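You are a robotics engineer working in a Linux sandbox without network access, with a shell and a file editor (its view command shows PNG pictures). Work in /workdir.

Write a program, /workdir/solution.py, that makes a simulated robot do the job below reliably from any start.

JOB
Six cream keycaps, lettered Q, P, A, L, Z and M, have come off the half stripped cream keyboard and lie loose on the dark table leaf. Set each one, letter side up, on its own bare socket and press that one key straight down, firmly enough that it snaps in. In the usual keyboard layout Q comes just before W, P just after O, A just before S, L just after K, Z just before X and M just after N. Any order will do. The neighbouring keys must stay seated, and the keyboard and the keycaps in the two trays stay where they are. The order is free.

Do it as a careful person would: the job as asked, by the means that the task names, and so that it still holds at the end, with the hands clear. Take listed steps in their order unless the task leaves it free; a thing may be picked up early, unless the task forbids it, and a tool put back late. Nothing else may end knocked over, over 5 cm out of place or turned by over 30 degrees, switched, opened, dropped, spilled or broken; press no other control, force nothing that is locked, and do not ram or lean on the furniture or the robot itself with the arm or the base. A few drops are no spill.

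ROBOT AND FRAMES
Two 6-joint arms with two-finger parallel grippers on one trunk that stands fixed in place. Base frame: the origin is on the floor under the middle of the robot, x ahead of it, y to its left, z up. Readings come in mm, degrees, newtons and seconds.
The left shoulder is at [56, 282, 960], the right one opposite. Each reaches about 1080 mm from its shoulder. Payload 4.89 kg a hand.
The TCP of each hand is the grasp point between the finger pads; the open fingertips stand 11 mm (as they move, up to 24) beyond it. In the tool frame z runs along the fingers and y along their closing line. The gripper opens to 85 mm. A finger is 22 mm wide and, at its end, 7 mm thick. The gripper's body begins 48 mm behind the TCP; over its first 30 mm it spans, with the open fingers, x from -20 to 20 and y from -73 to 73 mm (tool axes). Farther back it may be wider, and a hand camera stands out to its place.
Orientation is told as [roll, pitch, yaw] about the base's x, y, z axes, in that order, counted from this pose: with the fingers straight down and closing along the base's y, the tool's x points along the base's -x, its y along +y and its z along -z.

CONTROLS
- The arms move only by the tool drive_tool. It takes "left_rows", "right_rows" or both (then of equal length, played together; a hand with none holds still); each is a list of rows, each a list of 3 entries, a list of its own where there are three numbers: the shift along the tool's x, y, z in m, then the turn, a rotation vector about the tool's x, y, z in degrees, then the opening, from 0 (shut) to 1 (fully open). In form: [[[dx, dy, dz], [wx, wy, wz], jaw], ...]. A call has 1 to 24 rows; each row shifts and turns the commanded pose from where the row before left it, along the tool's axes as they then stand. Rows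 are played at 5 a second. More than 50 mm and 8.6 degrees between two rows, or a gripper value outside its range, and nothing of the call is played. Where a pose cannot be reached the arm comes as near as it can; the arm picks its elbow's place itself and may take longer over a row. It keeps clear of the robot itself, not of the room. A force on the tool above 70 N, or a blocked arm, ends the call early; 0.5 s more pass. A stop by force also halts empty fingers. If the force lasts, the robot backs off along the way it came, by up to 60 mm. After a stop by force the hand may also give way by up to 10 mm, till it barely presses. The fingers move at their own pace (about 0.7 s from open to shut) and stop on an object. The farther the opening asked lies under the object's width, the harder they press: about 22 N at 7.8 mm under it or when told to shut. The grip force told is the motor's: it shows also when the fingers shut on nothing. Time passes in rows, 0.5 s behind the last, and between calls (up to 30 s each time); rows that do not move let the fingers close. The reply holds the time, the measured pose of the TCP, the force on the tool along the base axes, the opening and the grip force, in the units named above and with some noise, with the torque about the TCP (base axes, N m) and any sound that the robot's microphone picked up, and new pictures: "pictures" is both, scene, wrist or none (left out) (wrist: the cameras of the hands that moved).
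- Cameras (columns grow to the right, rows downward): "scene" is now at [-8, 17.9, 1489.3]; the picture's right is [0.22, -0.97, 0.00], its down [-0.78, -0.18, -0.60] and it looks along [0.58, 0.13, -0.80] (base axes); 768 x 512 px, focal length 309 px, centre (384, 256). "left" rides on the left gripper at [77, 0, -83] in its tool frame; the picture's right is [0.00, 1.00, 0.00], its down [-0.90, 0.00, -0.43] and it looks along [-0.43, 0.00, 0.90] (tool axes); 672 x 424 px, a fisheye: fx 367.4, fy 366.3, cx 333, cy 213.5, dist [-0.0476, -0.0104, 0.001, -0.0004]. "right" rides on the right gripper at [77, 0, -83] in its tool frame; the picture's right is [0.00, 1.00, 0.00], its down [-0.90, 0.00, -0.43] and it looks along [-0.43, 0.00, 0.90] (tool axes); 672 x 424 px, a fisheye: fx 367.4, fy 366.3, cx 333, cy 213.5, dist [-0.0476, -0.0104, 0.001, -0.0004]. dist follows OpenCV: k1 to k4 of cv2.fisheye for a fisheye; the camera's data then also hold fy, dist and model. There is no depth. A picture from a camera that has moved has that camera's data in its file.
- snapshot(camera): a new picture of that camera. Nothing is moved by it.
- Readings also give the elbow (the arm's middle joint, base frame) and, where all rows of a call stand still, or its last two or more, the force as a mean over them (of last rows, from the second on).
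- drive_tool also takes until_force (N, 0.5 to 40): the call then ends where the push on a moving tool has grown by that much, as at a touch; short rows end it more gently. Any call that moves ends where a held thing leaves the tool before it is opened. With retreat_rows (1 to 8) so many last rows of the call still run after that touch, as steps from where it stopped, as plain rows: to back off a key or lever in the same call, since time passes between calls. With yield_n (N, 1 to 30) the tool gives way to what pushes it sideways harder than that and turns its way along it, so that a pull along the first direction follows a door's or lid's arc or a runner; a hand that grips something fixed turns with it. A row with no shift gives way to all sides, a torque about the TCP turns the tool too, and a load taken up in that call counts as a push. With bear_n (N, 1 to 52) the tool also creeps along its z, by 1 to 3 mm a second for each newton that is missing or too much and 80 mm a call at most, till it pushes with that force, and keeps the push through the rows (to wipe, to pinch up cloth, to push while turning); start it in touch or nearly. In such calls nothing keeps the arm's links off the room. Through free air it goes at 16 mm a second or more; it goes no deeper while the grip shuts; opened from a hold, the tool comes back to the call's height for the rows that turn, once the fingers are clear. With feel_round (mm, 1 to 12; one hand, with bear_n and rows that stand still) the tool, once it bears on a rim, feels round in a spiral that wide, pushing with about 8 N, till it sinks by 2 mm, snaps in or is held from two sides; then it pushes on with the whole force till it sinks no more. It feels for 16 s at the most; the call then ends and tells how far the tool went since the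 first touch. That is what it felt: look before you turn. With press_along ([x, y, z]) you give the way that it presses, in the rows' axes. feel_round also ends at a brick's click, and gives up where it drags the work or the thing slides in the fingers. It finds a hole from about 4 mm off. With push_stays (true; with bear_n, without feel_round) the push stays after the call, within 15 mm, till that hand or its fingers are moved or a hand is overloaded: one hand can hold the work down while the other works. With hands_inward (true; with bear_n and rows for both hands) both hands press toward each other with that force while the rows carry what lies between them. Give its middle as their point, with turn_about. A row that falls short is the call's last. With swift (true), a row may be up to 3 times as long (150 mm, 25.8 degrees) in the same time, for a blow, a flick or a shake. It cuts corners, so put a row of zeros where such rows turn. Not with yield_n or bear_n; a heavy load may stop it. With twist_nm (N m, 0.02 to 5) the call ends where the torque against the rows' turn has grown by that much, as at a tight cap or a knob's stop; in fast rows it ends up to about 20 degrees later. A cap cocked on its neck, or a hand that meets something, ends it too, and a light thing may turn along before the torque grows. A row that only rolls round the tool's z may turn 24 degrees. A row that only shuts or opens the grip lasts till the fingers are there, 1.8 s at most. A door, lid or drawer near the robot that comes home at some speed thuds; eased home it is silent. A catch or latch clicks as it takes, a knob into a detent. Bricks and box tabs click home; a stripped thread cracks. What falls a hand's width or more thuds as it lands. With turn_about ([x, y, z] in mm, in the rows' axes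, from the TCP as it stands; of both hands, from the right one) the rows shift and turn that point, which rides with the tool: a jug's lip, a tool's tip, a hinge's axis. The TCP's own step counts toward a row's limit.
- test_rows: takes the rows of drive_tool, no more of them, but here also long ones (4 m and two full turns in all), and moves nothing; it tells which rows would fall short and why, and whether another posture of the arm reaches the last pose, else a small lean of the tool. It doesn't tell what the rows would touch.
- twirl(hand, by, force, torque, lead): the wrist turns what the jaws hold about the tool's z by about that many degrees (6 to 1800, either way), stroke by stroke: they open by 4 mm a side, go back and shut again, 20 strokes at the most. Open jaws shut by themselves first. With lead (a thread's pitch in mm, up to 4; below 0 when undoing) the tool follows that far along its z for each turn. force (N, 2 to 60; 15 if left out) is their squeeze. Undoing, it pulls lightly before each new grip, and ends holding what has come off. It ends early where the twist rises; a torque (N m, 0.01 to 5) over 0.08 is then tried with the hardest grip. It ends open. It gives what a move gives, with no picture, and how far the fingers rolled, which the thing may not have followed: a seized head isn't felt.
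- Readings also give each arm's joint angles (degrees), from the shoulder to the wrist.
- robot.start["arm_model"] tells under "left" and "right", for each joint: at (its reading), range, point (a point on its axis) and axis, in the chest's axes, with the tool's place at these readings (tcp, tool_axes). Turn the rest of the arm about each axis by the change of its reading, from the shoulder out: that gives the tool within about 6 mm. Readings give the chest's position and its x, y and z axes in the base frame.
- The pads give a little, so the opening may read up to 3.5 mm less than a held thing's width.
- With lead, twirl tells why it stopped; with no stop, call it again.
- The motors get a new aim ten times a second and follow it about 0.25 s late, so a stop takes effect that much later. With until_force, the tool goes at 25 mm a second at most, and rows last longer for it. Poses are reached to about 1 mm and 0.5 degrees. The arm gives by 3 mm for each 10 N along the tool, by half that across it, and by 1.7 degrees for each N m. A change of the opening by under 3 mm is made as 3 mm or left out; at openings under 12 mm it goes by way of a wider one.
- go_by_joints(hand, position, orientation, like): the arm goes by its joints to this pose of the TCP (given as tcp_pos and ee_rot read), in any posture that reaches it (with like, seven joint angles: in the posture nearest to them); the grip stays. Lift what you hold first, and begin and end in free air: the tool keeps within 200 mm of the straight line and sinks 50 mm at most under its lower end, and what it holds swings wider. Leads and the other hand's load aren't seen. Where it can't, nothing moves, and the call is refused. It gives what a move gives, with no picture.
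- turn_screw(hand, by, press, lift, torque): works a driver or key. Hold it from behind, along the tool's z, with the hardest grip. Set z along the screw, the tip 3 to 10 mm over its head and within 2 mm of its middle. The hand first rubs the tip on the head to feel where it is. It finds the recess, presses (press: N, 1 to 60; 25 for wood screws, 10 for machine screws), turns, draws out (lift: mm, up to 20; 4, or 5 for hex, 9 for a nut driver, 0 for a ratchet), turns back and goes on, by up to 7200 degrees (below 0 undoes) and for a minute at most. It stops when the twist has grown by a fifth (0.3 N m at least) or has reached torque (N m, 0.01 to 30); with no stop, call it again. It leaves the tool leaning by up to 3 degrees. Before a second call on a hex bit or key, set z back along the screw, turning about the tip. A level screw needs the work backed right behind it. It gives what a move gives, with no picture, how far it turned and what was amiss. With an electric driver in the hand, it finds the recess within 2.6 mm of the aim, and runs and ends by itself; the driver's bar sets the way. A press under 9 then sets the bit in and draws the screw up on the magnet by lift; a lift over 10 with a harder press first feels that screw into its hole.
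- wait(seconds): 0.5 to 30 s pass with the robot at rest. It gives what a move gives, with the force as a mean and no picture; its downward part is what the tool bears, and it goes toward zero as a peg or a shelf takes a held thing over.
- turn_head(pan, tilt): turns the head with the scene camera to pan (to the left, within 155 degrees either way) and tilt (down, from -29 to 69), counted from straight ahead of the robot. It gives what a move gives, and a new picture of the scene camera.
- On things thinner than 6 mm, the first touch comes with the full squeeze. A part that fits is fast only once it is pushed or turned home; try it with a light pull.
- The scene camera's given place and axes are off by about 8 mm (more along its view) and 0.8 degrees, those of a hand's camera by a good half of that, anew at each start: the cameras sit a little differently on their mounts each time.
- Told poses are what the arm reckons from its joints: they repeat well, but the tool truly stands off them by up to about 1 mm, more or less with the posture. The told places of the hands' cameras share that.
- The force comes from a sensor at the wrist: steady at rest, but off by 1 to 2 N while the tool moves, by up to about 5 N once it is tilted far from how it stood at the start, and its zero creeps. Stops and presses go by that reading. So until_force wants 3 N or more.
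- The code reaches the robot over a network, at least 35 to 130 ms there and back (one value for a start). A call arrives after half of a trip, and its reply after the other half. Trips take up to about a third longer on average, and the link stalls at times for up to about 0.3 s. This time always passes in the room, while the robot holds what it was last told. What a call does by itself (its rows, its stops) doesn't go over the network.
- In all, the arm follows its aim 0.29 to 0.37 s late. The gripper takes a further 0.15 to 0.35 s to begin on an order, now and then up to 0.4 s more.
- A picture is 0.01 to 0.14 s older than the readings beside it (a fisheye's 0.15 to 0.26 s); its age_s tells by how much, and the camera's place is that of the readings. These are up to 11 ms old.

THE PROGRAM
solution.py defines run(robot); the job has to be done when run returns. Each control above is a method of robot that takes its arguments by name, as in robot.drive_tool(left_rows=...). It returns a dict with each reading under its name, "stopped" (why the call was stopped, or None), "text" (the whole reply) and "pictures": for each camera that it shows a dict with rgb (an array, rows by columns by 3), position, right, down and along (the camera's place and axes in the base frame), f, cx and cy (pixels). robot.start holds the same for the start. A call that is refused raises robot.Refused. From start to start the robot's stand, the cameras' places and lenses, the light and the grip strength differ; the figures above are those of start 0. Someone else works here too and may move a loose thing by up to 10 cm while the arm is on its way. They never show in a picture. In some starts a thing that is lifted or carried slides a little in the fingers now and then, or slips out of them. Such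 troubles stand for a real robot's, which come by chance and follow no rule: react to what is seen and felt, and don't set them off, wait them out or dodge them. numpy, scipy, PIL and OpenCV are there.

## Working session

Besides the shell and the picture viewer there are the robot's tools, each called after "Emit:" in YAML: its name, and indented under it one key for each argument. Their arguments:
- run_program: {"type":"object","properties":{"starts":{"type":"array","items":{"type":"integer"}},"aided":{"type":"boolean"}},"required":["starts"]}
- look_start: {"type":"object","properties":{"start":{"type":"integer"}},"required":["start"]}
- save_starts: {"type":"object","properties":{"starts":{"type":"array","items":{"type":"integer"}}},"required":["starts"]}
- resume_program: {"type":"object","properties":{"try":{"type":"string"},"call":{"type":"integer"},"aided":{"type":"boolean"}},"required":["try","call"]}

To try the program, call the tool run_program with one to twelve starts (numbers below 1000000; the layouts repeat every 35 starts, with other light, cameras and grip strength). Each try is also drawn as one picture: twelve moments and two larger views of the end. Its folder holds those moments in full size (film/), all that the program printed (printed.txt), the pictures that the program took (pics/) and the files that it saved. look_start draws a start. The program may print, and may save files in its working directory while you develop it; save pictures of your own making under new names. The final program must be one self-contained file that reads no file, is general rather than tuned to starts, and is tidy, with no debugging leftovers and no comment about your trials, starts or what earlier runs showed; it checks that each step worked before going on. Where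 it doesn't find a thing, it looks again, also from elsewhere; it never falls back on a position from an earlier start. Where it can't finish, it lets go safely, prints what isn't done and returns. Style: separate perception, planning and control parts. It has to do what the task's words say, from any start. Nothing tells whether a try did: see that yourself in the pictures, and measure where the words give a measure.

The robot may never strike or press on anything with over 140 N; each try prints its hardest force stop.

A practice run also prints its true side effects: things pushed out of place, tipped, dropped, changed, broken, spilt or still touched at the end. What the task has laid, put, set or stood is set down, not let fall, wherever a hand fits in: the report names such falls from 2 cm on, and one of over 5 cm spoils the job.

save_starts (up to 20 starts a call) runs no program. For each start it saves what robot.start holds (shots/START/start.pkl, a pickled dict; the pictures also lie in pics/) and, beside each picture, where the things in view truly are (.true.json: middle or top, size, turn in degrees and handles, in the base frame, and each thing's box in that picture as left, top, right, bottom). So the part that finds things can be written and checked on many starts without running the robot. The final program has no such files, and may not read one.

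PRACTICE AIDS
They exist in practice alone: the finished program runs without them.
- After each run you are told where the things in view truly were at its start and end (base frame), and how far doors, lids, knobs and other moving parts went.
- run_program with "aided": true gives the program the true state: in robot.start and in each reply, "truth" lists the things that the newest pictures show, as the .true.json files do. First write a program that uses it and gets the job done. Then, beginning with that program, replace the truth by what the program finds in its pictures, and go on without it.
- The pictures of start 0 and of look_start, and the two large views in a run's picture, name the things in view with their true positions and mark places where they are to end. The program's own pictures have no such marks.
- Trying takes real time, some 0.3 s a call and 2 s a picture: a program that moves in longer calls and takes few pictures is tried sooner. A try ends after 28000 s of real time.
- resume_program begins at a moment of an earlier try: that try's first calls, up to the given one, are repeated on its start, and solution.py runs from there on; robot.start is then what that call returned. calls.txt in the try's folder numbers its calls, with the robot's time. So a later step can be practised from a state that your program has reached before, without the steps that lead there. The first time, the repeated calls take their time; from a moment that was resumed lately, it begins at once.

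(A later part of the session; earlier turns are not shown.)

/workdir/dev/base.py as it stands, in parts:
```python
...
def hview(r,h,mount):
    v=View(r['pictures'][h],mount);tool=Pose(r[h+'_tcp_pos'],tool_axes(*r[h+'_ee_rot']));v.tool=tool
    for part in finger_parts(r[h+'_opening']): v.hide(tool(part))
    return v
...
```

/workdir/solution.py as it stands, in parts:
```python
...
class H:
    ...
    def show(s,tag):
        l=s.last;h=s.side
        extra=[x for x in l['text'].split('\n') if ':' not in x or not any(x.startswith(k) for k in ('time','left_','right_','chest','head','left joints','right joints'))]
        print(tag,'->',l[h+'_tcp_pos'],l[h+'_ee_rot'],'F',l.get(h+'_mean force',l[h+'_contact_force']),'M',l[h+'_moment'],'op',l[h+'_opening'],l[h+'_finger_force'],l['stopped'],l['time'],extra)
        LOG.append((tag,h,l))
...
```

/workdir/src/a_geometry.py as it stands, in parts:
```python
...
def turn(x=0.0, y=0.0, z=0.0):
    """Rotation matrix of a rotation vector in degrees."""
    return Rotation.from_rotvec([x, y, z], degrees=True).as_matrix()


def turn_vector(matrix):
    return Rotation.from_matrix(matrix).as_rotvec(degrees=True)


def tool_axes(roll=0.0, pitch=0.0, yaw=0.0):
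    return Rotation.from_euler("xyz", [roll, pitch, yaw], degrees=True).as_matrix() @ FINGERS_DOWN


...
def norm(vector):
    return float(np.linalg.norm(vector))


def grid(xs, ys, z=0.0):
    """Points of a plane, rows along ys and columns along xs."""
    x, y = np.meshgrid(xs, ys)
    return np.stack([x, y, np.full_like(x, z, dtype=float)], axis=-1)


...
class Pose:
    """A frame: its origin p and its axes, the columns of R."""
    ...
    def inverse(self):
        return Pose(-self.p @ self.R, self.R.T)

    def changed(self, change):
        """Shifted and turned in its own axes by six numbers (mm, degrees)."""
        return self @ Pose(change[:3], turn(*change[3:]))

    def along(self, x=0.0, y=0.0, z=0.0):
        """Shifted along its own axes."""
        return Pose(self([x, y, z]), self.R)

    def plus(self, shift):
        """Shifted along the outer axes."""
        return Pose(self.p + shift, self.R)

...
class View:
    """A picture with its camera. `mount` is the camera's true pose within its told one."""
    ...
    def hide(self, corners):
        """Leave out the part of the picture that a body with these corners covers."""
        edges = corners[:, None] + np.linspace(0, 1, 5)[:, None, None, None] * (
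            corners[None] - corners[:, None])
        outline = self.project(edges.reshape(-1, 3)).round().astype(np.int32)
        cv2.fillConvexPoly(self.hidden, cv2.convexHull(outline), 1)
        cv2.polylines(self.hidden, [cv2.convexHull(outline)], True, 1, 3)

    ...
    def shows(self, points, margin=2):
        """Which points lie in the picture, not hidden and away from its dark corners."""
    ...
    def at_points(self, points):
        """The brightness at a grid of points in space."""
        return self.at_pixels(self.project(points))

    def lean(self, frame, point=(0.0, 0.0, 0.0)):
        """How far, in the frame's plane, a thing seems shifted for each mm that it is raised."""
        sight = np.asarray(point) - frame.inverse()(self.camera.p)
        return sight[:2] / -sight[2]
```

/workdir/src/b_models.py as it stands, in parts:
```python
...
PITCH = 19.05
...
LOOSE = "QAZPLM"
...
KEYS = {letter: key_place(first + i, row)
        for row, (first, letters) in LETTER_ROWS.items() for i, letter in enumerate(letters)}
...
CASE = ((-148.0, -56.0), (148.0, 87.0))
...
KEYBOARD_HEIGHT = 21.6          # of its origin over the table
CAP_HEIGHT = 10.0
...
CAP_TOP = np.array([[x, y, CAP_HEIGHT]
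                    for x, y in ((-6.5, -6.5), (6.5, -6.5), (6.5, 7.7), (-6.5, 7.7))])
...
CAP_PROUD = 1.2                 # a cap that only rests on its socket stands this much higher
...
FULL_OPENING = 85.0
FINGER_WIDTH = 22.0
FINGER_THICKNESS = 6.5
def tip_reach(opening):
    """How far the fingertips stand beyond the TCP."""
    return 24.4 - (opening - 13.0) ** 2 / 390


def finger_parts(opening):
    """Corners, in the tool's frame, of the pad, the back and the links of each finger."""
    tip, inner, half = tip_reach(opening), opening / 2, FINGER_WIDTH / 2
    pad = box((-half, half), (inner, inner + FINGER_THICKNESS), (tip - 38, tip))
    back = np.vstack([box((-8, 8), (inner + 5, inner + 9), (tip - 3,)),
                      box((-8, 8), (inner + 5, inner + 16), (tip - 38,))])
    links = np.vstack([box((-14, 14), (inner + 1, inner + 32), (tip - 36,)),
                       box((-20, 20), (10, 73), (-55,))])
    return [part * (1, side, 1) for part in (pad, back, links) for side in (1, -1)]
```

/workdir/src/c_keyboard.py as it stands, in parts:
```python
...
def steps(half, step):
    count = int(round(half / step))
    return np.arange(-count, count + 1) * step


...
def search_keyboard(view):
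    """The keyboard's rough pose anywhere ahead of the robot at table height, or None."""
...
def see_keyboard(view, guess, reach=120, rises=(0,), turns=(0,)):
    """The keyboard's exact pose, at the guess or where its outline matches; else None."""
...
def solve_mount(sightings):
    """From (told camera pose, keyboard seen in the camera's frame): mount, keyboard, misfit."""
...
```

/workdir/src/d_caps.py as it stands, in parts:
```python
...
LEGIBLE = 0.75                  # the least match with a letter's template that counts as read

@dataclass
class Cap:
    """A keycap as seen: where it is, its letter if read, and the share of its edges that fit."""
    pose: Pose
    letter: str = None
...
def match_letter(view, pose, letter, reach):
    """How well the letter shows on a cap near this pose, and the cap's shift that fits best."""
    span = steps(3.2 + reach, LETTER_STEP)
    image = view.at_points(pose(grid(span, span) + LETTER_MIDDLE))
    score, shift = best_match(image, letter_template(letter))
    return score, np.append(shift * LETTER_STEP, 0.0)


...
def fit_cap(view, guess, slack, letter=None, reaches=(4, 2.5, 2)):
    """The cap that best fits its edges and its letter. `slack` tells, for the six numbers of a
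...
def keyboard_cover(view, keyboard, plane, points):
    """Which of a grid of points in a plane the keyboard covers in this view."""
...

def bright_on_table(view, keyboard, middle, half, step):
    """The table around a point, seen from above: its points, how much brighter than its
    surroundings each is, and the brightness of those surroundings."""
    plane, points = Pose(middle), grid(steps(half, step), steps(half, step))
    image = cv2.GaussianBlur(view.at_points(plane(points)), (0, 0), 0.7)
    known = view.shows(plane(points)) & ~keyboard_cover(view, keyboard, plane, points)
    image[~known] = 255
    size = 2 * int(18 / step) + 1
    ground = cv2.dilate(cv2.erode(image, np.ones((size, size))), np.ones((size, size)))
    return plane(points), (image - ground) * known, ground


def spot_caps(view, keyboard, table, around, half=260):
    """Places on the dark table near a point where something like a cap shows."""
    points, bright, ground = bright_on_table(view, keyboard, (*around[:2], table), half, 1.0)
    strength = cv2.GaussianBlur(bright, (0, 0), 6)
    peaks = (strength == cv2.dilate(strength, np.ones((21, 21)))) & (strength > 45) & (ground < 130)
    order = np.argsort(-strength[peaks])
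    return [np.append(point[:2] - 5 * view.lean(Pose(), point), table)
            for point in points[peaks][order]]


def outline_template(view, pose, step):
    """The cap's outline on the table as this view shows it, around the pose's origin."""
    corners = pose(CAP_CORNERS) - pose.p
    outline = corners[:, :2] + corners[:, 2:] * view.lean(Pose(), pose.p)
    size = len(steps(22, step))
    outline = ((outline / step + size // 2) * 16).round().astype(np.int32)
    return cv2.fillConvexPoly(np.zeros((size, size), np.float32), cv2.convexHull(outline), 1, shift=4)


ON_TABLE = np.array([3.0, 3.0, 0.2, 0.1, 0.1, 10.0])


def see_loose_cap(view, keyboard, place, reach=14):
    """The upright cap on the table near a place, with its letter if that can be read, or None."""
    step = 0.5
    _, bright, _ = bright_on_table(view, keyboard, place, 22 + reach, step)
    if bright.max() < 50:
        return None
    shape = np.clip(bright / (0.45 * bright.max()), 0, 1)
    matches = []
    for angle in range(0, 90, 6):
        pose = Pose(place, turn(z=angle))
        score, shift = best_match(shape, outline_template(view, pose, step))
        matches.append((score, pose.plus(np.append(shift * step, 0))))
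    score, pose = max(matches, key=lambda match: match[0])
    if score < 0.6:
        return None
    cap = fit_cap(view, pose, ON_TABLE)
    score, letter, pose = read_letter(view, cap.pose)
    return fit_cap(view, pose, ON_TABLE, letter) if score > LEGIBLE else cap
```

View /workdir/dev/m.png

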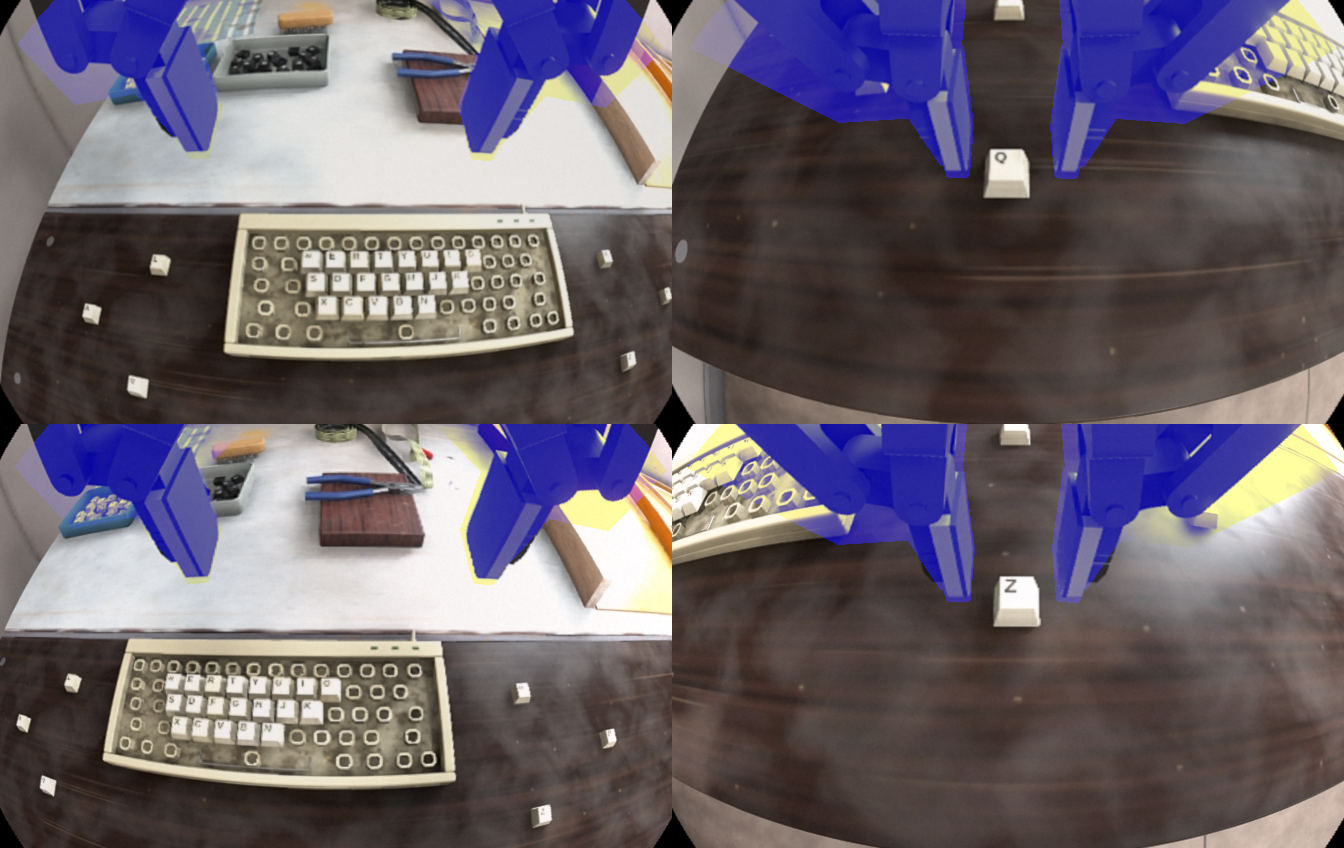

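```bash
cd /workdir && python - <<'EOF'
s=open('src/b_models.py').read()
s=s.replace("(inner + 5, inner + 9), (tip - 3,))","(inner + 5, inner + 12), (tip - 3,))").replace("(inner + 5, inner + 16), (tip - 38,))","(inner + 5, inner + 17), (tip - 38,))")
open('src/b_models.py','w').write(s)
s=open('src/d_caps.py').read()
a=s.index('def bright_on_table');b=s.index('def outline_template')
s=s[:a]+'''def bright_on_table(view, keyboard, middle, half, step):
    """The table around a point, seen from above: its points, their brightness (0 where hidden)
    and how much brighter than its surroundings each is."""
    plane, points = Pose(middle), grid(steps(half, step), steps(half, step))
    image = cv2.GaussianBlur(view.at_points(plane(points)), (0, 0), 0.7)
    known = view.shows(plane(points)) & ~keyboard_cover(view, keyboard, plane, points)
    window = np.ones((2 * int(18 / step) + 1,) * 2)
    ground = cv2.dilate(cv2.erode(np.where(known, image, np.float32(255)), window), window)
    return plane(points), image * known, (image - ground) * known


def spot_caps(view, keyboard, around, half=190):
    """Places on the dark table, near a point on it, where something like a cap shows."""
    points, image, bright = bright_on_table(view, keyboard, around, half, 1.0)
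    strength = cv2.GaussianBlur(bright, (0, 0), 6)
    peaks = (strength == cv2.dilate(strength, np.ones((21, 21)))) & (strength > 40)
    places = []
    for point in points[peaks][np.argsort(-strength[peaks])]:
        distance = np.linalg.norm(points - point, axis=-1)
        ring = image[(distance > 18) & (distance < 26) & (image > 0)]
        if len(ring) > 350 and np.percentile(ring, 65) < 0.7 * np.median(image[distance < 6]):
            places.append(point - np.append(CAP_HEIGHT / 2 * view.lean(Pose(), point), 0))
    return places


'''+s[b:]
s=s.replace("_, bright, _ = bright_on_table","_, _, bright = bright_on_table")
s=s.replace('''ON_TABLE = np.array([3.0, 3.0, 0.2, 0.1, 0.1, 10.0])


''','')
s=s.replace('''

@dataclass
class Cap:''','''ON_TABLE = np.array([3.0, 3.0, 0.2, 0.1, 0.1, 10.0])        # slack of a cap's pose: mm, degrees
IN_FINGERS = np.array([0.5, 3.0, 0.7, 6.0, 0.5, 1.0])
ON_SOCKET = np.array([2.0, 2.0, 0.3, 1.0, 1.0, 8.0])


@dataclass
class Cap:''')
s+='''

def see_known_cap(view, guess, letter, slack, reach=5.0):
    """The cap with this letter near a guess, or None."""
    turned = [guess @ Pose(R=turn(z=angle)) for angle in steps(2 * slack[5], 8)]
    (score, shift), pose = max(((match_letter(view, each, letter, reach), each) for each in turned),
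                               key=lambda match: match[0][0])
    if score < LEGIBLE:
        return None
    return fit_cap(view, pose.along(*shift), slack, letter, (2.5, 2, 2))
'''
open('src/d_caps.py','w').write(s)
EOF
cat > src/e_planning.py <<'EOF'
# ---------------------------------------------------------------------------------------------
# Planning
# ---------------------------------------------------------------------------------------------

TOOL_IN_CAP = np.array([[0.0, -1, 0], [-1, 0, 0], [0, 0, -1]])      # camera on the typist's side
GRIP_OPENING = 13.5
APPROACH_OPENING = 30.0
RELEASE_OPENING = 21.0
GRIP_DEPTH = 4.2                # of the fingertips under the cap's top
TIP_CLEARANCE = 0.8             # of the fingertips over the seated keys when a cap is let go
TRAVEL_HEIGHT = 48.0            # of the fingertips over the table
REACH_MARGIN = 18.0


def tool_over(frame, tip_height, opening=GRIP_OPENING, yaw=0.0):
    """The tool square to a cap's or key's frame, with the fingertips at a height in it."""
    return frame @ Pose((0, 0, tip_height + tip_reach(opening)), turn(z=yaw) @ TOOL_IN_CAP)


def level(frame, height):
    """The frame without its tilt, at a height."""
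    return Pose((*frame.p[:2], height), turn(z=frame.heading))


def desk_pose(keyboard, offset, angles):
    """A tool pose from an offset (ahead, left, up) and roll, pitch, yaw, all as the typist sits."""
    return Pose(keyboard.p, turn(z=keyboard.heading + 90)) @ Pose(offset, tool_axes(*angles))


def overview_poses(keyboard, outward):
    """Poses from which a hand's camera sees the whole keyboard."""
    return [desk_pose(keyboard, (ahead, left * outward, up), (0, -10, 0))
            for ahead, left, up in ((-28, 60, 198), (-50, 0, 230), (-10, 110, 170))]


def calibration_poses(keyboard, outward):
    """Close views of the keyboard from many sides, which tell how the camera is mounted."""
    views = (((2, 30, 88), (0, -5, 0)), ((22, 30, 68), (0, -28, 0)),
             ((-8, -20, 68), (-25, -5, 0)), ((-8, 70, 68), (25, -5, 0)),
             ((-8, 10, 78), (0, 0, -80)), ((-8, 10, 78), (0, 0, 80)))
    return [desk_pose(keyboard, np.multiply(offset, (1, outward, 1)),
                      np.multiply(angles, (outward, 1, outward))) for offset, angles in views]


def survey_poses(keyboard, outward):
    """Poses for searching one half of the table leaf, the likeliest first."""
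    return [desk_pose(keyboard, (ahead, left * outward, 190), (0, 0, 0))
            for ahead, left in ((-48, 270), (-110, 70), (-90, 390), (-10, 200))]


def room_around(points, keyboard, others):
    """The least distance, seen from above, from the points to the keyboard and to other caps."""
    local = level(keyboard, 0).inverse()(points)[:, :2]
    gaps = [np.linalg.norm(local - np.clip(local, *CASE), axis=1).min()]
    gaps += [np.linalg.norm((points - other)[:, :2], axis=1).min() - 13 for other in others]
    return min(gaps)


def grip_yaws(cap, keyboard, others):
    """Turns of the tool about a loose cap that leave the fingers room, the handiest first."""
    inner = APPROACH_OPENING / 2
    across = np.linspace(inner, inner + 2 * FINGER_THICKNESS, 4)
    fingers = box(steps(FINGER_WIDTH / 2, 5.5), [*across, *-across], (0,))
    room = {yaw: room_around(tool_over(cap, 0, yaw=yaw)(fingers), keyboard, others)
            for yaw in (0, 180, 90, -90)}
    return sorted(room, key=lambda yaw: -min(room[yaw], 2.0))


def free_spot(keyboard, table, near, others):
    """A bare place on the table in front of the keyboard, turned as a cap belongs on it."""
    front = level(keyboard, table)
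    spots = [front.along(x, CASE[0][1] - 48) for x in steps(180, 15)]
    return min(spots, key=lambda spot: norm((spot.p - near)[:2])
               + 1000 * max(0.0, 35 - room_around(spot.p[None], keyboard, others)))


def release_pose(keyboard, letter, held):
    """The tool's pose that holds the cap over its socket with the fingers just over the keys."""
    tool = tool_over(keyboard.along(*KEYS[letter]), CAP_HEIGHT + TIP_CLEARANCE)
    middle = held((0, 0, CAP_HEIGHT / 3))
    return tool.along(-middle[0], -middle[1])


def press_frame(keyboard, letter, seated):
    """Where the shut fingertips press a cap: shifted off the seated keys of the next rows."""
    offsets = [KEYS[other] - KEYS[letter] for other in seated]
    taken = {np.sign(y) for x, y, _ in offsets if abs(x) < PITCH and abs(y) < 1.5 * PITCH}
    return keyboard.along(*KEYS[letter]).along(y=CAP_TOP[:, 1].mean() - 2 * sum(taken))


def on_socket(keyboard, letter, cap):
    """Whether a cap sits squarely enough on its socket to be pressed."""
    offset = keyboard.along(*KEYS[letter]).inverse() @ cap
    return norm(offset.p[:2]) < 1.6 and abs(offset.heading) < 10
EOF
cat > src/f_control.py <<'EOF'
# ---------------------------------------------------------------------------------------------
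# Control
# ---------------------------------------------------------------------------------------------

ROW_SHIFT, ROW_TURN, ROW_ROLL, MOST_ROWS = 45.0, 8.0, 20.0, 24
GIVE_ALONG, GIVE_ACROSS = 0.43, 0.15        # mm that the tool gives for each newton
HARDEST_PRESS = 30.0


class Trouble(Exception):
    """A step did not work out."""


class Arm:
    """One arm with its camera, and the keyboard and the table as this arm reckons them."""

    def __init__(self, robot, side):
        self.robot, self.side = robot, side
        self.outward = 1 if side == "left" else -1
        self.reply = robot.start
        self.aim = self.pose
        self.jaw = FULL_OPENING
        self.sounds = []
        self.mount = Pose()
        self.keyboard = None
        self.table = None

    def read(self, name):
        return self.reply[f"{self.side}_{name}"]

    @property
    def pose(self):
        return Pose(self.read("tcp_pos"), tool_axes(*self.read("ee_rot")))

    @property
    def force(self):
        return np.array(self.reply.get(f"{self.side}_mean force", self.read("contact_force")))

    @property
    def tips(self):
        return self.pose((0, 0, tip_reach(self.read("opening"))))

    @property
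    def holding(self):
        return self.jaw == 0 and self.read("opening") > 6

    def row(self, shift=(0, 0, 0), rotation=(0, 0, 0)):
        return [[float(x) / 1000 for x in shift], [float(x) for x in rotation],
                self.jaw / FULL_OPENING]

    def rows_between(self, begin, goal, stride):
        """Rows along the straight line between two poses."""
        shift, rotation = goal.p - begin.p, turn_vector(begin.R.T @ goal.R)
        most_turn = ROW_ROLL if norm(rotation[:2]) < 1e-6 else ROW_TURN
        count = int(np.ceil(max(norm(shift) / stride, norm(rotation) / most_turn, 1)))
        return [self.row((begin.R @ turn(*rotation * i / count)).T @ shift / count,
                         rotation / count) for i in range(count)]

    def drive(self, rows, **options):
        self.reply = self.robot.drive_tool(**{f"{self.side}_rows": rows}, **options)
        if self.reply.get("heard"):
            self.sounds.append(str(self.reply["heard"]))
        return not self.reply["stopped"]

    def travel(self, goals, stride=ROW_SHIFT, still=2, **options):
        """Drive through the goals; False if the arm was stopped on its way."""
        rows = [row for begin, goal in zip([self.aim, *goals], goals)
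                for row in self.rows_between(begin, goal, stride)] + [self.row()] * still
        passing = {name: value for name, value in options.items() if name != "pictures"}
        for first in range(0, len(rows), MOST_ROWS):
            last = first + MOST_ROWS >= len(rows)
            if not self.drive(rows[first:first + MOST_ROWS], **(options if last else passing)):
                self.aim = self.pose
                return False
        self.aim = goals[-1] if goals else self.aim
        return True

    def move(self, *goals, jaw=None, **options):
        """Move through free air and check the arrival."""
        self.jaw = self.jaw if jaw is None else jaw
        if not self.travel(goals, **options):
            raise Trouble(f"the {self.side} arm was stopped: {self.reply['stopped']}")
        miss = self.aim.inverse() @ self.pose
        shift, rotation = miss.p, turn_vector(miss.R)
        gains = (0.25 if norm(shift) < 1.5 else 1.0), (0.1 if norm(rotation) < 1.2 else 1.0)
        self.aim = self.aim.changed([*shift * gains[0], *rotation * gains[1]])
        if norm(shift) > 8:
            raise Trouble(f"the {self.side} arm fell {norm(shift):.0f} mm short")

    def look(self, *goals, **options):
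        """Move, then give the hand camera's view without the fingers."""
        self.move(*goals, pictures="wrist", **options)
        view = View(self.reply["pictures"][self.side], self.mount)
        for part in finger_parts(self.read("opening")):
            view.hide(self.pose(part))
        return view

    def way_to(self, goal):
        """Goals that lead to a pose over everything on the table."""
        height = self.table + TRAVEL_HEIGHT + tip_reach(GRIP_OPENING)
        if norm((goal.p - self.aim.p)[:2]) < 8:
            return [goal]
        raised = [pose.plus(UP * (height - pose.p[2])) for pose in (self.aim, goal)
                  if pose.p[2] < height - 1]
        return [*raised, goal]

    def reaches(self, *goals):
        """Whether the arm gets to these poses one after the other, with room to spare."""
        away = goals[-1].p - self.read("elbow")
        beyond = goals[-1].plus(REACH_MARGIN * away * (1, 1, 0) / norm(away[:2]))
        changes = [begin.inverse() @ goal
                   for begin, goal in zip([self.aim, *goals], [*goals, beyond])]
        rows = [self.row(change.p, turn_vector(change.R)) for change in changes]
        return "every row is in reach" in self.robot.test_rows(**{f"{self.side}_rows": rows})["text"]

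    def rise(self, height):
        """Straight up until the fingertips are at this height."""
        self.aim = self.aim if norm(self.aim.p - self.pose.p) < 1.5 else self.pose
        if self.tips[2] < height - 2:
            self.move(self.aim.plus(UP * (height - self.tips[2])))

    def park(self):
        """Out of the other arm's way and of the head camera's sight."""
        goal = Pose((600, 400 * self.outward, 1030), tool_axes())
        if norm(goal.p - self.aim.p) > 5:
            self.move(self.aim.plus(UP * np.clip(goal.p[2] - self.aim.p[2], 0, 60)), goal, still=0)

    def feel(self, depth, force=3.0):
        """Creep along the fingers until they touch; the fingertips' place then, or None."""
        if self.travel([self.aim.along(z=depth)], stride=0.8, still=0, until_force=force):
            return None
        return self.tips

    def press_to_snap(self, top):
        """Push on a cap whose top is at the frame `top`, harder and harder, until it snaps."""
        idle, heard = self.force, len(self.sounds)
        goal = self.aim.along(z=top.inverse()(self.tips)[2] + 3 * GIVE_ALONG)
        for _ in range(int(HARDEST_PRESS * GIVE_ALONG) + 4):
            if not self.travel([goal], stride=1.5):
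                break
            push = (self.force - idle) @ -self.aim.R
            if any("snap" in sound for sound in self.sounds[heard:]):
                return True
            if push[2] > HARDEST_PRESS or top.inverse()(self.tips)[2] > 1.5:
                break
            goal = self.aim.along(*-0.7 * GIVE_ACROSS * push[:2], 1.0)
        return False
EOF
cat > src/g_job.py <<'EOF'
# ---------------------------------------------------------------------------------------------
# The job
# ---------------------------------------------------------------------------------------------

MOST_ROUNDS = 30
HEAD_TURNS = ((0, 42), (0, 55), (25, 42), (-25, 42))


class Job:
    def __init__(self, robot):
        self.robot = robot
        self.arms = [Arm(robot, side) for side in ("left", "right")]
        self.arm = None
        self.rough_keyboard = None
        self.seated = set(KEYS) - set(LOOSE)
        self.places = []
        self.surveyed = []

    @property
    def missing(self):
        return [letter for letter in KEYS if letter not in self.seated]

    def do(self):
        self.find_keyboard()
        for _ in range(MOST_ROUNDS):
            try:
                if not self.missing:
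                    return
                if self.places:
                    self.fit_next()
                else:
                    self.search()
            except (Trouble, self.robot.Refused) as trouble:
                print(f"Starting this step anew: {trouble}.")
                self.recover()

    # Getting ready

    def find_keyboard(self):
        for arm in self.arms:
            arm.park()
        for pan, tilt in HEAD_TURNS:
            view = View(self.robot.turn_head(pan=pan, tilt=tilt)["pictures"]["scene"])
            self.rough_keyboard = search_keyboard(view)
            if self.rough_keyboard:
                return
        raise Trouble("the keyboard is not in sight")

    def use(self, arm):
        """Make this the working arm, with its camera calibrated."""
        if self.arm not in (arm, None):
            self.arm.park()
        self.arm = arm
        if arm.keyboard is None:
            self.calibrate()

    def calibrate(self):
        arm = self.arm
        for pose in overview_poses(self.rough_keyboard, arm.outward):
            view = arm.look(pose, jaw=FULL_OPENING)
            keyboard = see_keyboard(view, self.rough_keyboard, 130, steps(72, 8), steps(4, 2))
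            if keyboard:
                break
        else:
            raise Trouble(f"the {arm.side} camera does not find the keyboard")
        sightings = []
        for pose in calibration_poses(keyboard, arm.outward):
            view = arm.look(pose)
            seen = see_keyboard(view, keyboard, 30, steps(8, 4))
            if seen:
                sightings.append((view.told, view.camera.inverse() @ seen))
        if len(sightings) < 5:
            raise Trouble(f"the {arm.side} camera lost sight of the keyboard")
        mount, keyboard, misfit = solve_mount(sightings)
        if misfit > 1.5:
            raise Trouble(f"the views of the {arm.side} camera do not agree")
        arm.mount, arm.keyboard, arm.table = mount, keyboard, keyboard.p[2] - KEYBOARD_HEIGHT
        self.rough_keyboard = keyboard
        for pose in survey_poses(keyboard, arm.outward)[1::-1]:
            self.survey(pose)
        self.touch_table()

    def touch_table(self):
        """Feel the table's true height, and correct the camera's height by it."""
        arm = self.arm
        near = arm.keyboard.along(x=-100 * arm.outward).p
        spot = free_spot(arm.keyboard, arm.table, near, self.places)
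        arm.move(*arm.way_to(tool_over(spot, 20)), tool_over(spot, 4), jaw=GRIP_OPENING)
        felt = arm.feel(9)
        if felt is not None and abs(felt[2] - arm.table) < 3.5:
            correction = UP * (felt[2] - arm.table)
            told = View(arm.robot.start["pictures"][arm.side]).told.R
            arm.mount = arm.mount.plus(correction @ told)
            arm.keyboard, arm.table = arm.keyboard.plus(correction), felt[2]
        arm.rise(arm.table + TRAVEL_HEIGHT)

    # Finding the caps

    def survey(self, pose):
        """Look at the table from a pose and note the places of the caps that show."""
        arm = self.arm
        view = arm.look(*arm.way_to(pose), jaw=FULL_OPENING)
        for place in spot_caps(view, arm.keyboard, (*pose.p[:2], arm.table)):
            self.note(place)

    def note(self, place):
        self.forget(place)
        self.places.append(place)

    def forget(self, place):
        self.places = [other for other in self.places if norm((other - place)[:2]) > 14]

    def search(self):
        """Survey both halves of the leaf until a cap shows."""
        fresh = [arm for arm in self.arms if arm.keyboard is None]
        if fresh:
            return self.use(fresh[0])
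        for index in range(len(survey_poses(self.rough_keyboard, 1))):
            for arm in sorted(self.arms, key=lambda each: each is not self.arm):
                self.use(arm)
                self.survey(survey_poses(arm.keyboard, arm.outward)[index])
                if self.places:
                    return
        raise Trouble("no loose cap is in sight")

    def arm_for(self, place):
        """The arm on the side of a place; near the middle, the working arm."""
        if abs(place[1]) < 100:
            return self.arm
        return self.arms[0 if place[1] > 0 else 1]

    def inspect(self, place):
        """The loose cap at a place, from close by; from other sides if its letter is unclear."""
        arm = self.arm
        for yaw in (0, 70, -70):
            frame = Pose((*place[:2], arm.table), turn(z=arm.keyboard.heading + yaw))
            pose = tool_over(frame.along(y=10), TRAVEL_HEIGHT)
            view = arm.look(*arm.way_to(pose), jaw=APPROACH_OPENING)
            cap = see_loose_cap(view, arm.keyboard, frame.p)
            if cap is None:
                raise Trouble("a cap is not where it was seen")
            if cap.letter in self.missing:
                return cap
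        raise Trouble("a cap's letter cannot be read")

    # Fitting a cap

    def fit_next(self):
        place = min(self.places, key=lambda each: (self.arm_for(each) is not self.arm, each[0]))
        self.use(self.arm_for(place))
        self.forget(place)
        cap = self.inspect(place)
        self.forget(cap.pose.p)
        arm = self.arm
        yaw = grip_yaws(cap.pose, arm.keyboard, self.places)[0]
        socket = tool_over(arm.keyboard.along(*KEYS[cap.letter]), CAP_HEIGHT)
        direct = arm.reaches(socket)
        held = self.pick(cap, yaw)
        if direct and yaw == 0:
            self.set_on_socket(cap.letter, held)
            self.press_home(cap.letter)
        else:
            self.set_aside(held, socket.p * (1, direct, 1))
            if not direct:
                self.use(self.arms[arm is self.arms[0]])

    def pick(self, cap, yaw):
        """Take a loose cap by the top of its sides; gives its pose in the tool's frame."""
        arm = self.arm
        hover = tool_over(cap.pose, CAP_HEIGHT + 8, yaw=yaw)
        above = hover.plus(UP * (arm.aim.p[2] - hover.p[2]))
        view = arm.look(above, hover, jaw=APPROACH_OPENING, until_force=None)
        seen = see_known_cap(view, cap.pose, cap.letter, ON_TABLE)
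        if seen is None:
            raise Trouble(f"{cap.letter} has been moved")
        grip = tool_over(level(seen.pose, arm.table), CAP_HEIGHT - GRIP_DEPTH, yaw=yaw)
        arm.move(grip.along(z=-7), grip, stride=4, until_force=6)
        arm.move(jaw=0, still=3)
        held = arm.pose.inverse() @ seen.pose
        if not 10 < arm.read("opening") < 17.5:
            raise Trouble(f"the fingers missed {cap.letter}")
        return held

    def see_held(self, view, letter, held):
        arm = self.arm
        cap = see_known_cap(view, arm.pose @ held, letter, IN_FINGERS) if arm.holding else None
        if cap is None:
            raise Trouble(f"{letter} has slipped")
        return arm.pose.inverse() @ cap.pose

    def update_keyboard(self, view):
        keyboard = see_keyboard(view, self.arm.keyboard, 110)
        if keyboard is None:
            raise Trouble("the keyboard is not where it was")
        self.arm.keyboard = keyboard

    def set_on_socket(self, letter, held):
        """Carry the cap over its socket, aim by eye, and let it go just over the socket."""
        arm = self.arm
        view = arm.look(*arm.way_to(release_pose(arm.keyboard, letter, held).along(z=-12)))
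        for lift in (3.0, 0.0):
            self.update_keyboard(view)
            held = self.see_held(view, letter, held)
            view = arm.look(release_pose(arm.keyboard, letter, held).along(z=-lift), stride=3,
                            until_force=4)
        arm.move(jaw=RELEASE_OPENING, still=3)

    def press_home(self, letter):
        arm = self.arm
        socket = arm.keyboard.along(*KEYS[letter])
        view = arm.look(arm.aim.along(z=-12), jaw=RELEASE_OPENING)
        cap = see_known_cap(view, socket.along(z=CAP_PROUD), letter, ON_SOCKET)
        if cap is None or not on_socket(arm.keyboard, letter, cap.pose):
            raise Trouble(f"{letter} is not square on its socket")
        frame = press_frame(arm.keyboard, letter, self.seated)
        arm.move(tool_over(frame, CAP_HEIGHT + 8, 0), jaw=0, still=3)
        arm.move(tool_over(frame, CAP_HEIGHT + CAP_PROUD + 2, 0), stride=3)
        snapped = arm.press_to_snap(frame.along(z=CAP_HEIGHT + CAP_PROUD))
        arm.move(tool_over(frame, CAP_HEIGHT + 14, 0))
        if not snapped:
            raise Trouble(f"{letter} did not snap in")
        self.seated.add(letter)

    def set_aside(self, held, near):
        """Stand the held cap on a free spot of the table and note it there."""
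        arm = self.arm
        spot = free_spot(arm.keyboard, arm.table, near, self.places)
        goal = tool_over(spot, CAP_HEIGHT - GRIP_DEPTH + 6)
        arm.move(*arm.way_to(goal))
        arm.feel(10)
        arm.move(jaw=APPROACH_OPENING, still=3)
        arm.rise(arm.table + TRAVEL_HEIGHT)
        self.note(spot.p)

    # Troubles and the end

    def recover(self):
        """Free the hand and look at the table around it."""
        arm = self.arm
        if arm is None or arm.keyboard is None:
            return
        arm.rise(arm.table + TRAVEL_HEIGHT)
        if arm.holding:
            self.set_aside(None, arm.aim.p)
        self.survey(Pose((*arm.aim.p[:2], arm.table + 200), tool_axes()))

    def finish(self):
        for arm in sorted(self.arms, key=lambda each: each is not self.arm):
            arm.park()
        print(f"Not seated: {', '.join(self.missing)}." if self.missing else "All caps are seated.")


def run(robot):
    job = Job(robot)
    try:
        job.do()
    except (Trouble, robot.Refused) as trouble:
        print(f"Giving up: {trouble}.")
    job.finish()
EOF
sed -i 's/, until_force=None)/)/' src/g_job.py
cat > dev/foot.py <<'EOF'


# ---- development logging ----
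import pickle as _pk, traceback as _tb
_LOG = []
class _Proxy:
    def __init__(s, r): s._r = r; s.start = r.start; s.Refused = r.Refused
    def __getattr__(s, n):
        def f(**k):
            r = getattr(s._r, n)(**k); _LOG.append(('call', n, k, r)); return r
        return f
def _plain(x):
    if isinstance(x, Pose): return ('Pose', x.p, x.R)
    if isinstance(x, Cap): return ('Cap', _plain(x.pose), x.letter, x.support)
    if isinstance(x, View): return ('View', _plain(x.camera))
    if isinstance(x, (list, tuple)): return [_plain(y) for y in x]
    if isinstance(x, (Job, Arm)): return None
    return x
def _spy(owner, name):
    f = owner[name] if isinstance(owner, dict) else getattr(owner, name)
    def g(*a, **k):
        if not isinstance(owner, dict): _LOG.append(('enter', name, _plain(a), None))
        try: r = f(*a, **k)
        except Exception as e:
            _LOG.append(('raise', name, _plain(a), str(e))); raise
        _LOG.append(('fn', name, _plain(a), _plain(r))); return r
    if isinstance(owner, dict): owner[name] = g
    else: setattr(owner, name, g)
for _n in list(globals()):
    if _n.startswith(('see_', 'spot_', 'search_', 'solve_')): _spy(globals(), _n)
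for _n in list(vars(Job)):
    if callable(vars(Job)[_n]) and _n not in ('__init__', 'note', 'forget', 'arm_for', 'use') and not isinstance(vars(Job)[_n], staticmethod): _spy(Job, _n)
_run = run
def run(robot):
    try: _run(_Proxy(robot))
    except Exception: print(_tb.format_exc()[-900:])
    _pk.dump(_LOG, open('log.pkl', 'wb'))
EOF
cat > dev/build.sh <<'EOF'
cd /workdir
python - "$1" <<'PY'
import glob,sys
s='\n\n\n'.join(open(f).read().strip('\n') for f in sorted(glob.glob('src/*.py')))+'\n'
if sys.argv[1]=='dev': s+=open('dev/foot.py').read()
open('solution.py','w').write(s)
compile(s,'solution.py','exec')
print(len(s.split('\n')),'lines; long:',[i+1 for i,l in enumerate(s.split('\n')) if len(l)>100])
PY
EOF
bash dev/build.sh dev; python - <<'EOF'
import pickle
for s in (0,21,22,23,24):
    st=pickle.load(open(f'/workdir/shots/{s}/start.pkl','rb'))
    import json
    t=json.load(open(f'/workdir/shots/{s}/pics/000_scene.true.json'))
    t=t if isinstance(t,list) else t.get('things',t)
    print(s,st['left_ee_rot'],st['right_ee_rot'],st['chest position'],[x for x in t if 'keyboard' in x['name']])
EOF
```

```text
1101 lines; long: [527, 769, 1095]
0 [0.0, 0.0, 0.0] [0.0, 0.0, 0.0] [0.1, 0.0, 960.0] [{'name': 'half stripped keyboard', 'centre': [843.0, 50.0, 790.0], 'size': [296.0, 143.0, 29.0], 'yaw': -90.0, 'tilt': 5, 'foot_top_z': [769.0, 811.0], 'box': [389, 159, 482, 201]}]
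21 [0.0, 0.0, 0.0] [-0.1, 0.0, 0.4] [-0.1, 0.0, 960.0] [{'name': 'half stripped keyboard', 'centre': [843.0, 50.0, 790.0], 'size': [296.0, 143.0, 29.0], 'yaw': -90.0, 'tilt': 5, 'foot_top_z': [769.0, 811.0], 'box': [339, 295, 441, 333]}]
22 [0.0, 0.0, 0.0] [0.0, 0.0, 0.0] [0.1, -0.2, 960.0] [{'name': 'half stripped keyboard', 'centre': [843.0, -50.0, 790.0], 'size': [296.0, 143.0, 29.0], 'yaw': -90.0, 'tilt': 5, 'foot_top_z': [769.0, 811.0], 'box': [406, 183, 514, 228]}]
23 [0.0, 0.0, 0.0] [-0.2, -0.1, 0.0] [-0.1, -0.2, 960.0] [{'name': 'half stripped keyboard', 'centre': [843.0, 0.0, 790.0], 'size': [296.0, 143.0, 29.0], 'yaw': -90.0, 'tilt': 5, 'foot_top_z': [769.0, 811.0], 'box': [402, 246, 488, 286]}]
24 [-0.1, 0.0, 0.0] [-0.1, 0.0, 0.0] [-0.3, 0.0, 959.9] [{'name': 'half stripped keyboard', 'centre': [843.0, -50.0, 790.0], 'size': [296.0, 143.0, 29.0], 'yaw': -90.0, 'tilt': 5, 'foot_top_z': [769.0, 811.0], 'box': [282, 232, 389, 281]}]
```

Emit:
run_program:
  starts: [0]

```text
start 0: the program ran to its end; ended at 160 s after 59 calls; force stops 0; side effects: none; picture: runs/009_start0/film.png
truly, at the start (base frame, mm): half stripped keyboard middle [843.0, 50.0, 790.0], turned -90.0 degrees; keycap middle [730.0, -180.0, 785.0], turned -90.0 degrees; keycap middle [730.0, 280.0, 785.0], turned -90.0 degrees; keycap middle [790.0, 350.0, 785.0], turned -90.0 degrees; keycap middle [790.0, -280.0, 785.0], turned -90.0 degrees; keycap middle [809.0, 118.0, 805.0], turned -90.0 degrees; keycap middle [809.0, 99.0, 805.0], turned -90.0 degrees; keycap middle [827.0, 127.0, 807.0], turned -90.0 degrees; keycap middle [850.0, 280.0, 785.0], turned -90.0 degrees; keycap middle [850.0, -180.0, 785.0], turned -90.0 degrees; keycap middle [827.0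, 108.0, 807.0], turned -90.0 degrees; keycap middle [846.0, 132.0, 808.0], turned -90.0 degrees; keycap middle [827.0, 89.0, 807.0], turned -90.0 degrees; keycap middle [846.0, 113.0, 808.0], turned -90.0 degrees; keycap middle [827.0, 13.0, 807.0], turned -90.0 degrees; keycap middle [809.0, 42.0, 805.0], turned -90.0 degrees
truly, at the end (base frame, mm): half stripped keyboard middle [843.0, 50.0, 790.0], turned -90.0 degrees; keycap middle [790.0, 350.0, 785.0], turned -90.0 degrees; keycap middle [730.0, 280.0, 785.0], turned -90.0 degrees; keycap middle [850.0, 280.0, 785.0], turned -90.0 degrees; keycap middle [790.0, -280.0, 785.0], turned -90.0 degrees; keycap middle [730.0, -180.0, 785.0], turned -90.0 degrees; keycap middle [827.0, 127.0, 807.0], turned -90.0 degrees; keycap middle [809.0, 118.0, 805.0], turned -90.0 degrees; keycap middle [846.0, 132.0, 808.0], turned -90.0 degrees; keycap middle [827.0, 108.0, 807.0], turned -90.0 degrees; keycap middle [809.0, 99.0, 805.0], turned -90.0 degrees; keycap middle [846.0, 113.0, 808.0], turned -90.0 degrees; keycap middle [827.0, 89.0, 807.0], turned -90.0 degrees; keycap middle [846.0, 94.0, 808.0], turned -90.0 degrees; keycap middle [809.0, 80.0, 805.0], turned -90.0 degrees; keycap middle [827.0, 70.0, 807.0], turned -90.0 degrees
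Starting this step anew: a cap's letter cannot be read.
Starting this step anew: a cap's letter cannot be read.
Starting this step anew: a cap's letter cannot be read.
Starting this step anew: a cap's letter cannot be read.
Starting this step anew: a cap's letter cannot be read.
Starting this step anew: a cap's letter cannot be read.
Starting this step anew: a cap's letter cannot be read.
Starting this step anew: a cap's letter cannot be read.
Starting this step anew: a cap's letter cannot be read.
Starting this step anew: row 1 steps farther than a row can; nothing moved.
Starting this step anew: row 1 steps farther than a row can; nothing moved.
Giving up: row 1 steps farther than a row can; nothing moved.
e "solution.py", line 736, in move
    if not self.travel(goals, **options):
           ~~~~~~~~~~~^^^^^^^^^^^^^^^^^^
  File "solution.py", line 727, in travel
    if not self.drive(rows[first:first + MOST_ROWS], **(options if last else passing)):
           ~~~~~~~~~~^^^^^^^^^^^^^^^^^^^^^^^^^^^^^^^^^^^^^^^^^^^^^^^^^^^^^^^^^^^^^^^^^
  File "solution.py", line 715, in drive
    self.reply = self.robot.drive_tool(**{f"{self.side}_rows": rows}, **options)
                 ~~~~~~~~~~~~~~~~~~~~~^^^^^^^^^^^^^^^^^^^^^^^^^^^^^^^^^^^^^^^^^^
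  File "solution.py", line 1073, in f
    r = getattr(s._r, n)(**k); _LOG.append(('call', n, k, r)); return r
           ~~~~~~~~~~~~^^
Refused: row 3 steps farther than a row can; nothing moved
```

```bash
cd /workdir && cat > dev/tl.py <<'EOF'
"""timeline of a run: python dev/tl.py RUN [from] [to]"""
exec(open('/workdir/dev/base.py').read())
def un(x):
    if isinstance(x,tuple) and x and x[0]=='Pose': return Pose(x[1],x[2])
    if isinstance(x,tuple) and x and x[0]=='Cap': return Cap(un(x[1]),x[2],x[3])
    if isinstance(x,list): return [un(y) for y in x]
    return x
def fmt(x):
    if isinstance(x,Pose): return f"[{x.p[0]:.1f} {x.p[1]:.1f} {x.p[2]:.1f} h{x.heading:.1f} t{x.tilt:.1f}]"
    if isinstance(x,Cap): return f"{x.letter}{fmt(x.pose)}s{x.support:.2f}"
    if isinstance(x,list): return '('+' '.join(fmt(y) for y in x if y is not None and not(isinstance(y,tuple)))+')'
    if isinstance(x,np.ndarray): return str(x.round(1))
    if isinstance(x,float): return f'{x:.2f}'
    return str(x)
def load(run): return pickle.load(open(glob.glob(f'/workdir/runs/*{run}*/log.pkl')[0] if not os.path.exists(f'/workdir/runs/{run}') else f'/workdir/runs/{run}/log.pkl','rb'))
def views(L):
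    """yield (index, name, view, args, result) for each perception call"""
    last=None
    for i,(k,n,a,r) in enumerate(L):
        if k=='call' and r.get('pictures'): last=r
        if k=='fn' and a and isinstance(a[0],tuple) and a[0][0]=='View':
            h=list(last['pictures'])[0]
            v=View(last['pictures'][h]) if h=='scene' else hview(last,h,View(last['pictures'][h]).told.inverse()@un(a[0][1]))
            v.reply=last;v.side=h
            yield i,n,v,un(a[1:]),un(r)
if __name__=='__main__' and sys.argv[0].endswith('tl.py'):
    L=load(sys.argv[1]);lo,hi=(int(x) for x in (sys.argv[2:]+['0','9999'][len(sys.argv)-2:]))
    c=0
    for i,(k,n,a,r) in enumerate(L):
        if k=='call' and n!='test_rows': c+=1
        if not lo<=i<=hi: continue
        if k=='call':
            if n=='test_rows': print(i,'   test',r['text'][:80]);continue
            h='left' if 'left_rows' in a else 'right'
            print(i,f"   c{c} {h[0]}",r[h+'_tcp_pos'],r[h+'_ee_rot'],'F',np.round(r.get(h+'_mean force',r[h+'_contact_force']),1),'o',r[h+'_opening'],r['stopped'] or '',r.get('heard',''),'P' if r.get('pictures') else '')
        elif k=='enter': print(i,'>',n,fmt(un(a))[:100])
        elif k=='raise': print(i,'!',n,r)
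        elif r is not None or n.startswith('see'): print(i,'  =',n,fmt(un(r))[:300])
EOF
python dev/tl.py 009_start0 0 70
```

```text
0 > do ()
1 > find_keyboard ()
2    c1 l [600.1, 400.4, 1029.9] [-0.1, 0.0, 0.0] F [ 0.1  0.3 -0.1] o 85.1   
3    c2 r [600.7, -400.4, 1030.5] [0.2, 0.1, 0.0] F [-0.3  0.1  0.5] o 85.1   
4    c3 r [600.6, -399.9, 1030.3] [0.0, 0.0, 0.0] F [-0.4  0.2 -0.1] o 85.1   P
5   = search_keyboard [843.2 34.2 808.2 h-90.0 t5.0]
7 > search ()
8 > calibrate ()
9    c4 l [815.0, 93.4, 1006.3] [0.1, -10.0, 0.0] F [ 0.2 -0.4  0.3] o 85.1   P
10   = see_keyboard [818.5 47.4 809.8 h-90.1 t5.1]
11    c5 l [820.0, 77.0, 897.7] [0.1, -5.3, 0.0] F [ 0.1 -0.3 -0.6] o 85.1   P
12   = see_keyboard [819.1 47.9 811.3 h-90.2 t5.0]
13    c6 l [840.1, 77.5, 878.2] [0.1, -27.9, 0.0] F [-0.6  0.4  0.4] o 85.1   P
14   = see_keyboard [815.6 48.4 807.3 h-90.2 t4.8]
15    c7 l [810.5, 27.3, 877.7] [-25.1, -4.8, -0.1] F [-0.3 -0.8 -0.3] o 85.1   P
16   = see_keyboard [819.5 53.3 811.2 h-90.2 t5.0]
17    c8 l [811.1, 117.1, 877.6] [25.0, -5.1, -0.3] F [-0.3  0.3 -0.8] o 85.1   P
18   = see_keyboard [818.8 43.5 809.7 h-90.1 t4.8]
19    c9 l [810.4, 57.4, 887.8] [0.0, -0.2, -80.4] F [-0.2 -0.3 -0.2] o 85.1   P
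20   = see_keyboard [825.1 57.2 812.2 h-90.2 t4.8]
21    c10 l [810.2, 57.1, 887.8] [0.0, 0.1, 79.9] F [-0.5 -0.2  0.1] o 85.1   P
22   = see_keyboard [827.8 41.7 812.0 h-90.2 t5.0]
23   = solve_mount ([1.1 2.1 13.7 h-0.2 t0.1] [827.9 49.7 800.7 h-89.9 t4.9] 0.34)
24 > survey ([717.8 119.6 990.7 h-179.9 t180.0])
25    c11 l [718.2, 119.5, 990.9] [-0.3, -0.1, 0.2] F [-0.1  0.5 -0.1] o 85.1   P
26   = spot_caps ([729.4 278.7 779.1])
28 > survey ([779.6 319.7 990.7 h-179.9 t180.0])
29    c12 l [779.4, 320.1, 990.2] [0.0, -0.1, 0.2] F [-0.5  0.1  0.3] o 85.1   P
30   = spot_caps ([789.2 348.2 779.1] [730.2 278.4 779.1] [851.1 278.4 779.1] [689.  455.2 779.1] [866.8 457.2 779.1])
32 > touch_table ()
33    c13 l [724.0, 154.7, 808.0] [-0.2, 0.2, 0.1] F [-0.3 -0.1  0.1] o 13.7   
34    c14 l [723.8, 154.6, 804.4] [-0.2, 0.2, 0.1] F [-0.9  0.5  0.7] o 13.7 stopped in row 7 (left hand): the force on the tool changed by as much as was asked; the commanded pose now lies on the row's line, as far along as the tool got  
35    c15 l [723.3, 154.6, 852.4] [-0.2, 0.2, 0.1] F [-0.8 -0.8  0.2] o 13.7   
39 > fit_next ()
40 > inspect ([689.  455.2 779.1])
41    c16 l [698.9, 455.7, 853.1] [0.2, 0.2, 0.1] F [ 0.   0.4 -0.3] o 30.3   P
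42   = see_loose_cap None[690.6 456.7 780.0 h61.8 t0.0]s0.29
43    c17 l [692.8, 464.9, 853.3] [0.2, -0.3, 70.2] F [-0.1  0.1 -0.2] o 30.3   P
44   = see_loose_cap None[690.1 455.3 780.0 h77.9 t0.0]s0.31
45    c18 l [691.9, 445.3, 852.8] [0.3, 0.0, -70.0] F [-0.4 -0.3  0.2] o 30.3   P
46   = see_loose_cap None[688.2 457.3 780.0 h91.4 t0.0]s0.30
47 ! inspect a cap's letter cannot be read
48 ! fit_next a cap's letter cannot be read
49 > recover ()
50 > survey ([692.3 445.7 980.0 h180.0 t180.0])
51    c19 l [692.1, 445.1, 980.5] [0.3, 0.2, -0.2] F [-0.2  0.  -0.2] o 84.7   P
52   = spot_caps ([791.2 347.5 780. ] [730.3 275.9 780. ] [688.1 457.5 780. ] [865.8 458.5 780. ])
55 > fit_next ()
56 > inspect ([688.1 457.5 780. ])
57    c20 l [698.5, 457.4, 852.9] [0.2, -0.4, -0.2] F [ 0.3  0.2 -0.1] o 29.6   P
58   = see_loose_cap None[690.3 456.1 780.0 h55.0 t0.0]s0.28
59    c21 l [691.6, 467.2, 852.8] [-0.1, -0.2, 70.0] F [-0.2  0.4 -0. ] o 29.6   P
60   = see_loose_cap None[690.1 455.4 780.0 h76.2 t0.0]s0.31
61    c22 l [691.6, 448.2, 852.9] [0.2, -0.1, -69.8] F [-0.6 -0.2  0.3] o 29.6   P
62   = see_loose_cap None[690.2 456.3 780.0 h50.4 t0.0]s0.35
63 ! inspect a cap's letter cannot be read
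64 ! fit_next a cap's letter cannot be read
65 > recover ()
66 > survey ([691.5 448.1 980.0 h180.0 t180.0])
67    c23 l [691.8, 448.1, 980.6] [0.3, -0.3, -0.1] F [-0.7 -0.  -0.1] o 85.1   P
68   = spot_caps ([790.4 348.  780. ] [730.5 276.3 780. ] [687.3 457.9 780. ] [865.  458.9 780. ])
```

```bash
cd /workdir && python - <<'EOF'
s=open('src/f_control.py').read()
s=s.replace("ROW_SHIFT, ROW_TURN, ROW_ROLL, MOST_ROWS = 45.0, 8.0, 20.0, 24","ROW_SHIFT, ROW_TURN, MOST_ROWS = 45.0, 8.4, 24")
s=s.replace('''        most_turn = ROW_ROLL if norm(rotation[:2]) < 1e-6 else ROW_TURN
''','').replace("/ most_turn","/ ROW_TURN")
open('src/f_control.py','w').write(s)
s=open('src/d_caps.py').read()
s=s.replace('''    return fit_cap(view, pose, ON_TABLE, letter) if score > LEGIBLE else cap
''','''    if score > LEGIBLE:
        cap = fit_cap(view, pose, ON_TABLE, letter)
    return cap if cap.letter or cap.support > 0.5 else None
''')
s=s.replace('''            places.append(point - np.append(CAP_HEIGHT / 2 * view.lean(Pose(), point), 0))
''','''            if np.sum(bright[distance < 18] > 0.4 * bright[distance < 6].max()) > 220:
                places.append(point - np.append(CAP_HEIGHT / 2 * view.lean(Pose(), point), 0))
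''')
open('src/d_caps.py','w').write(s)
EOF
cat > dev/t10.py <<'EOF'
exec(open('dev/tl.py').read())
for i,n,v,a,r in views(load('009_start0')):
    if n=='spot_caps' and i<60:
        points,image,bright=bright_on_table(v,a[0],[float(x) for x in a[1]],190,1.);st=cv2.GaussianBlur(bright,(0,0),6)
        for p in r:
            d=np.linalg.norm(points-p,axis=-1);print(p.round(),st[d<8].max().round(),np.sum(bright[d<18]>.4*bright[d<6].max()),end=' | ')
        print(len(spot_caps(v,a[0],a[1])))
EOF
python dev/t10.py; bash dev/build.sh dev
```

```text
[729. 279. 779.] 154.0 418 | 1
[789. 348. 779.] 143.0 337 | [730. 278. 779.] 127.0 280 | [851. 278. 779.] 126.0 318 | [689. 455. 779.] 49.0 164 | [867. 457. 779.] 40.0 166 | 3
[791. 348. 780.] 132.0 328 | [730. 276. 780.] 128.0 319 | [688. 457. 780.] 59.0 153 | [866. 458. 780.] 49.0 161 | 2
1103 lines; long: [528, 771, 1097]
```

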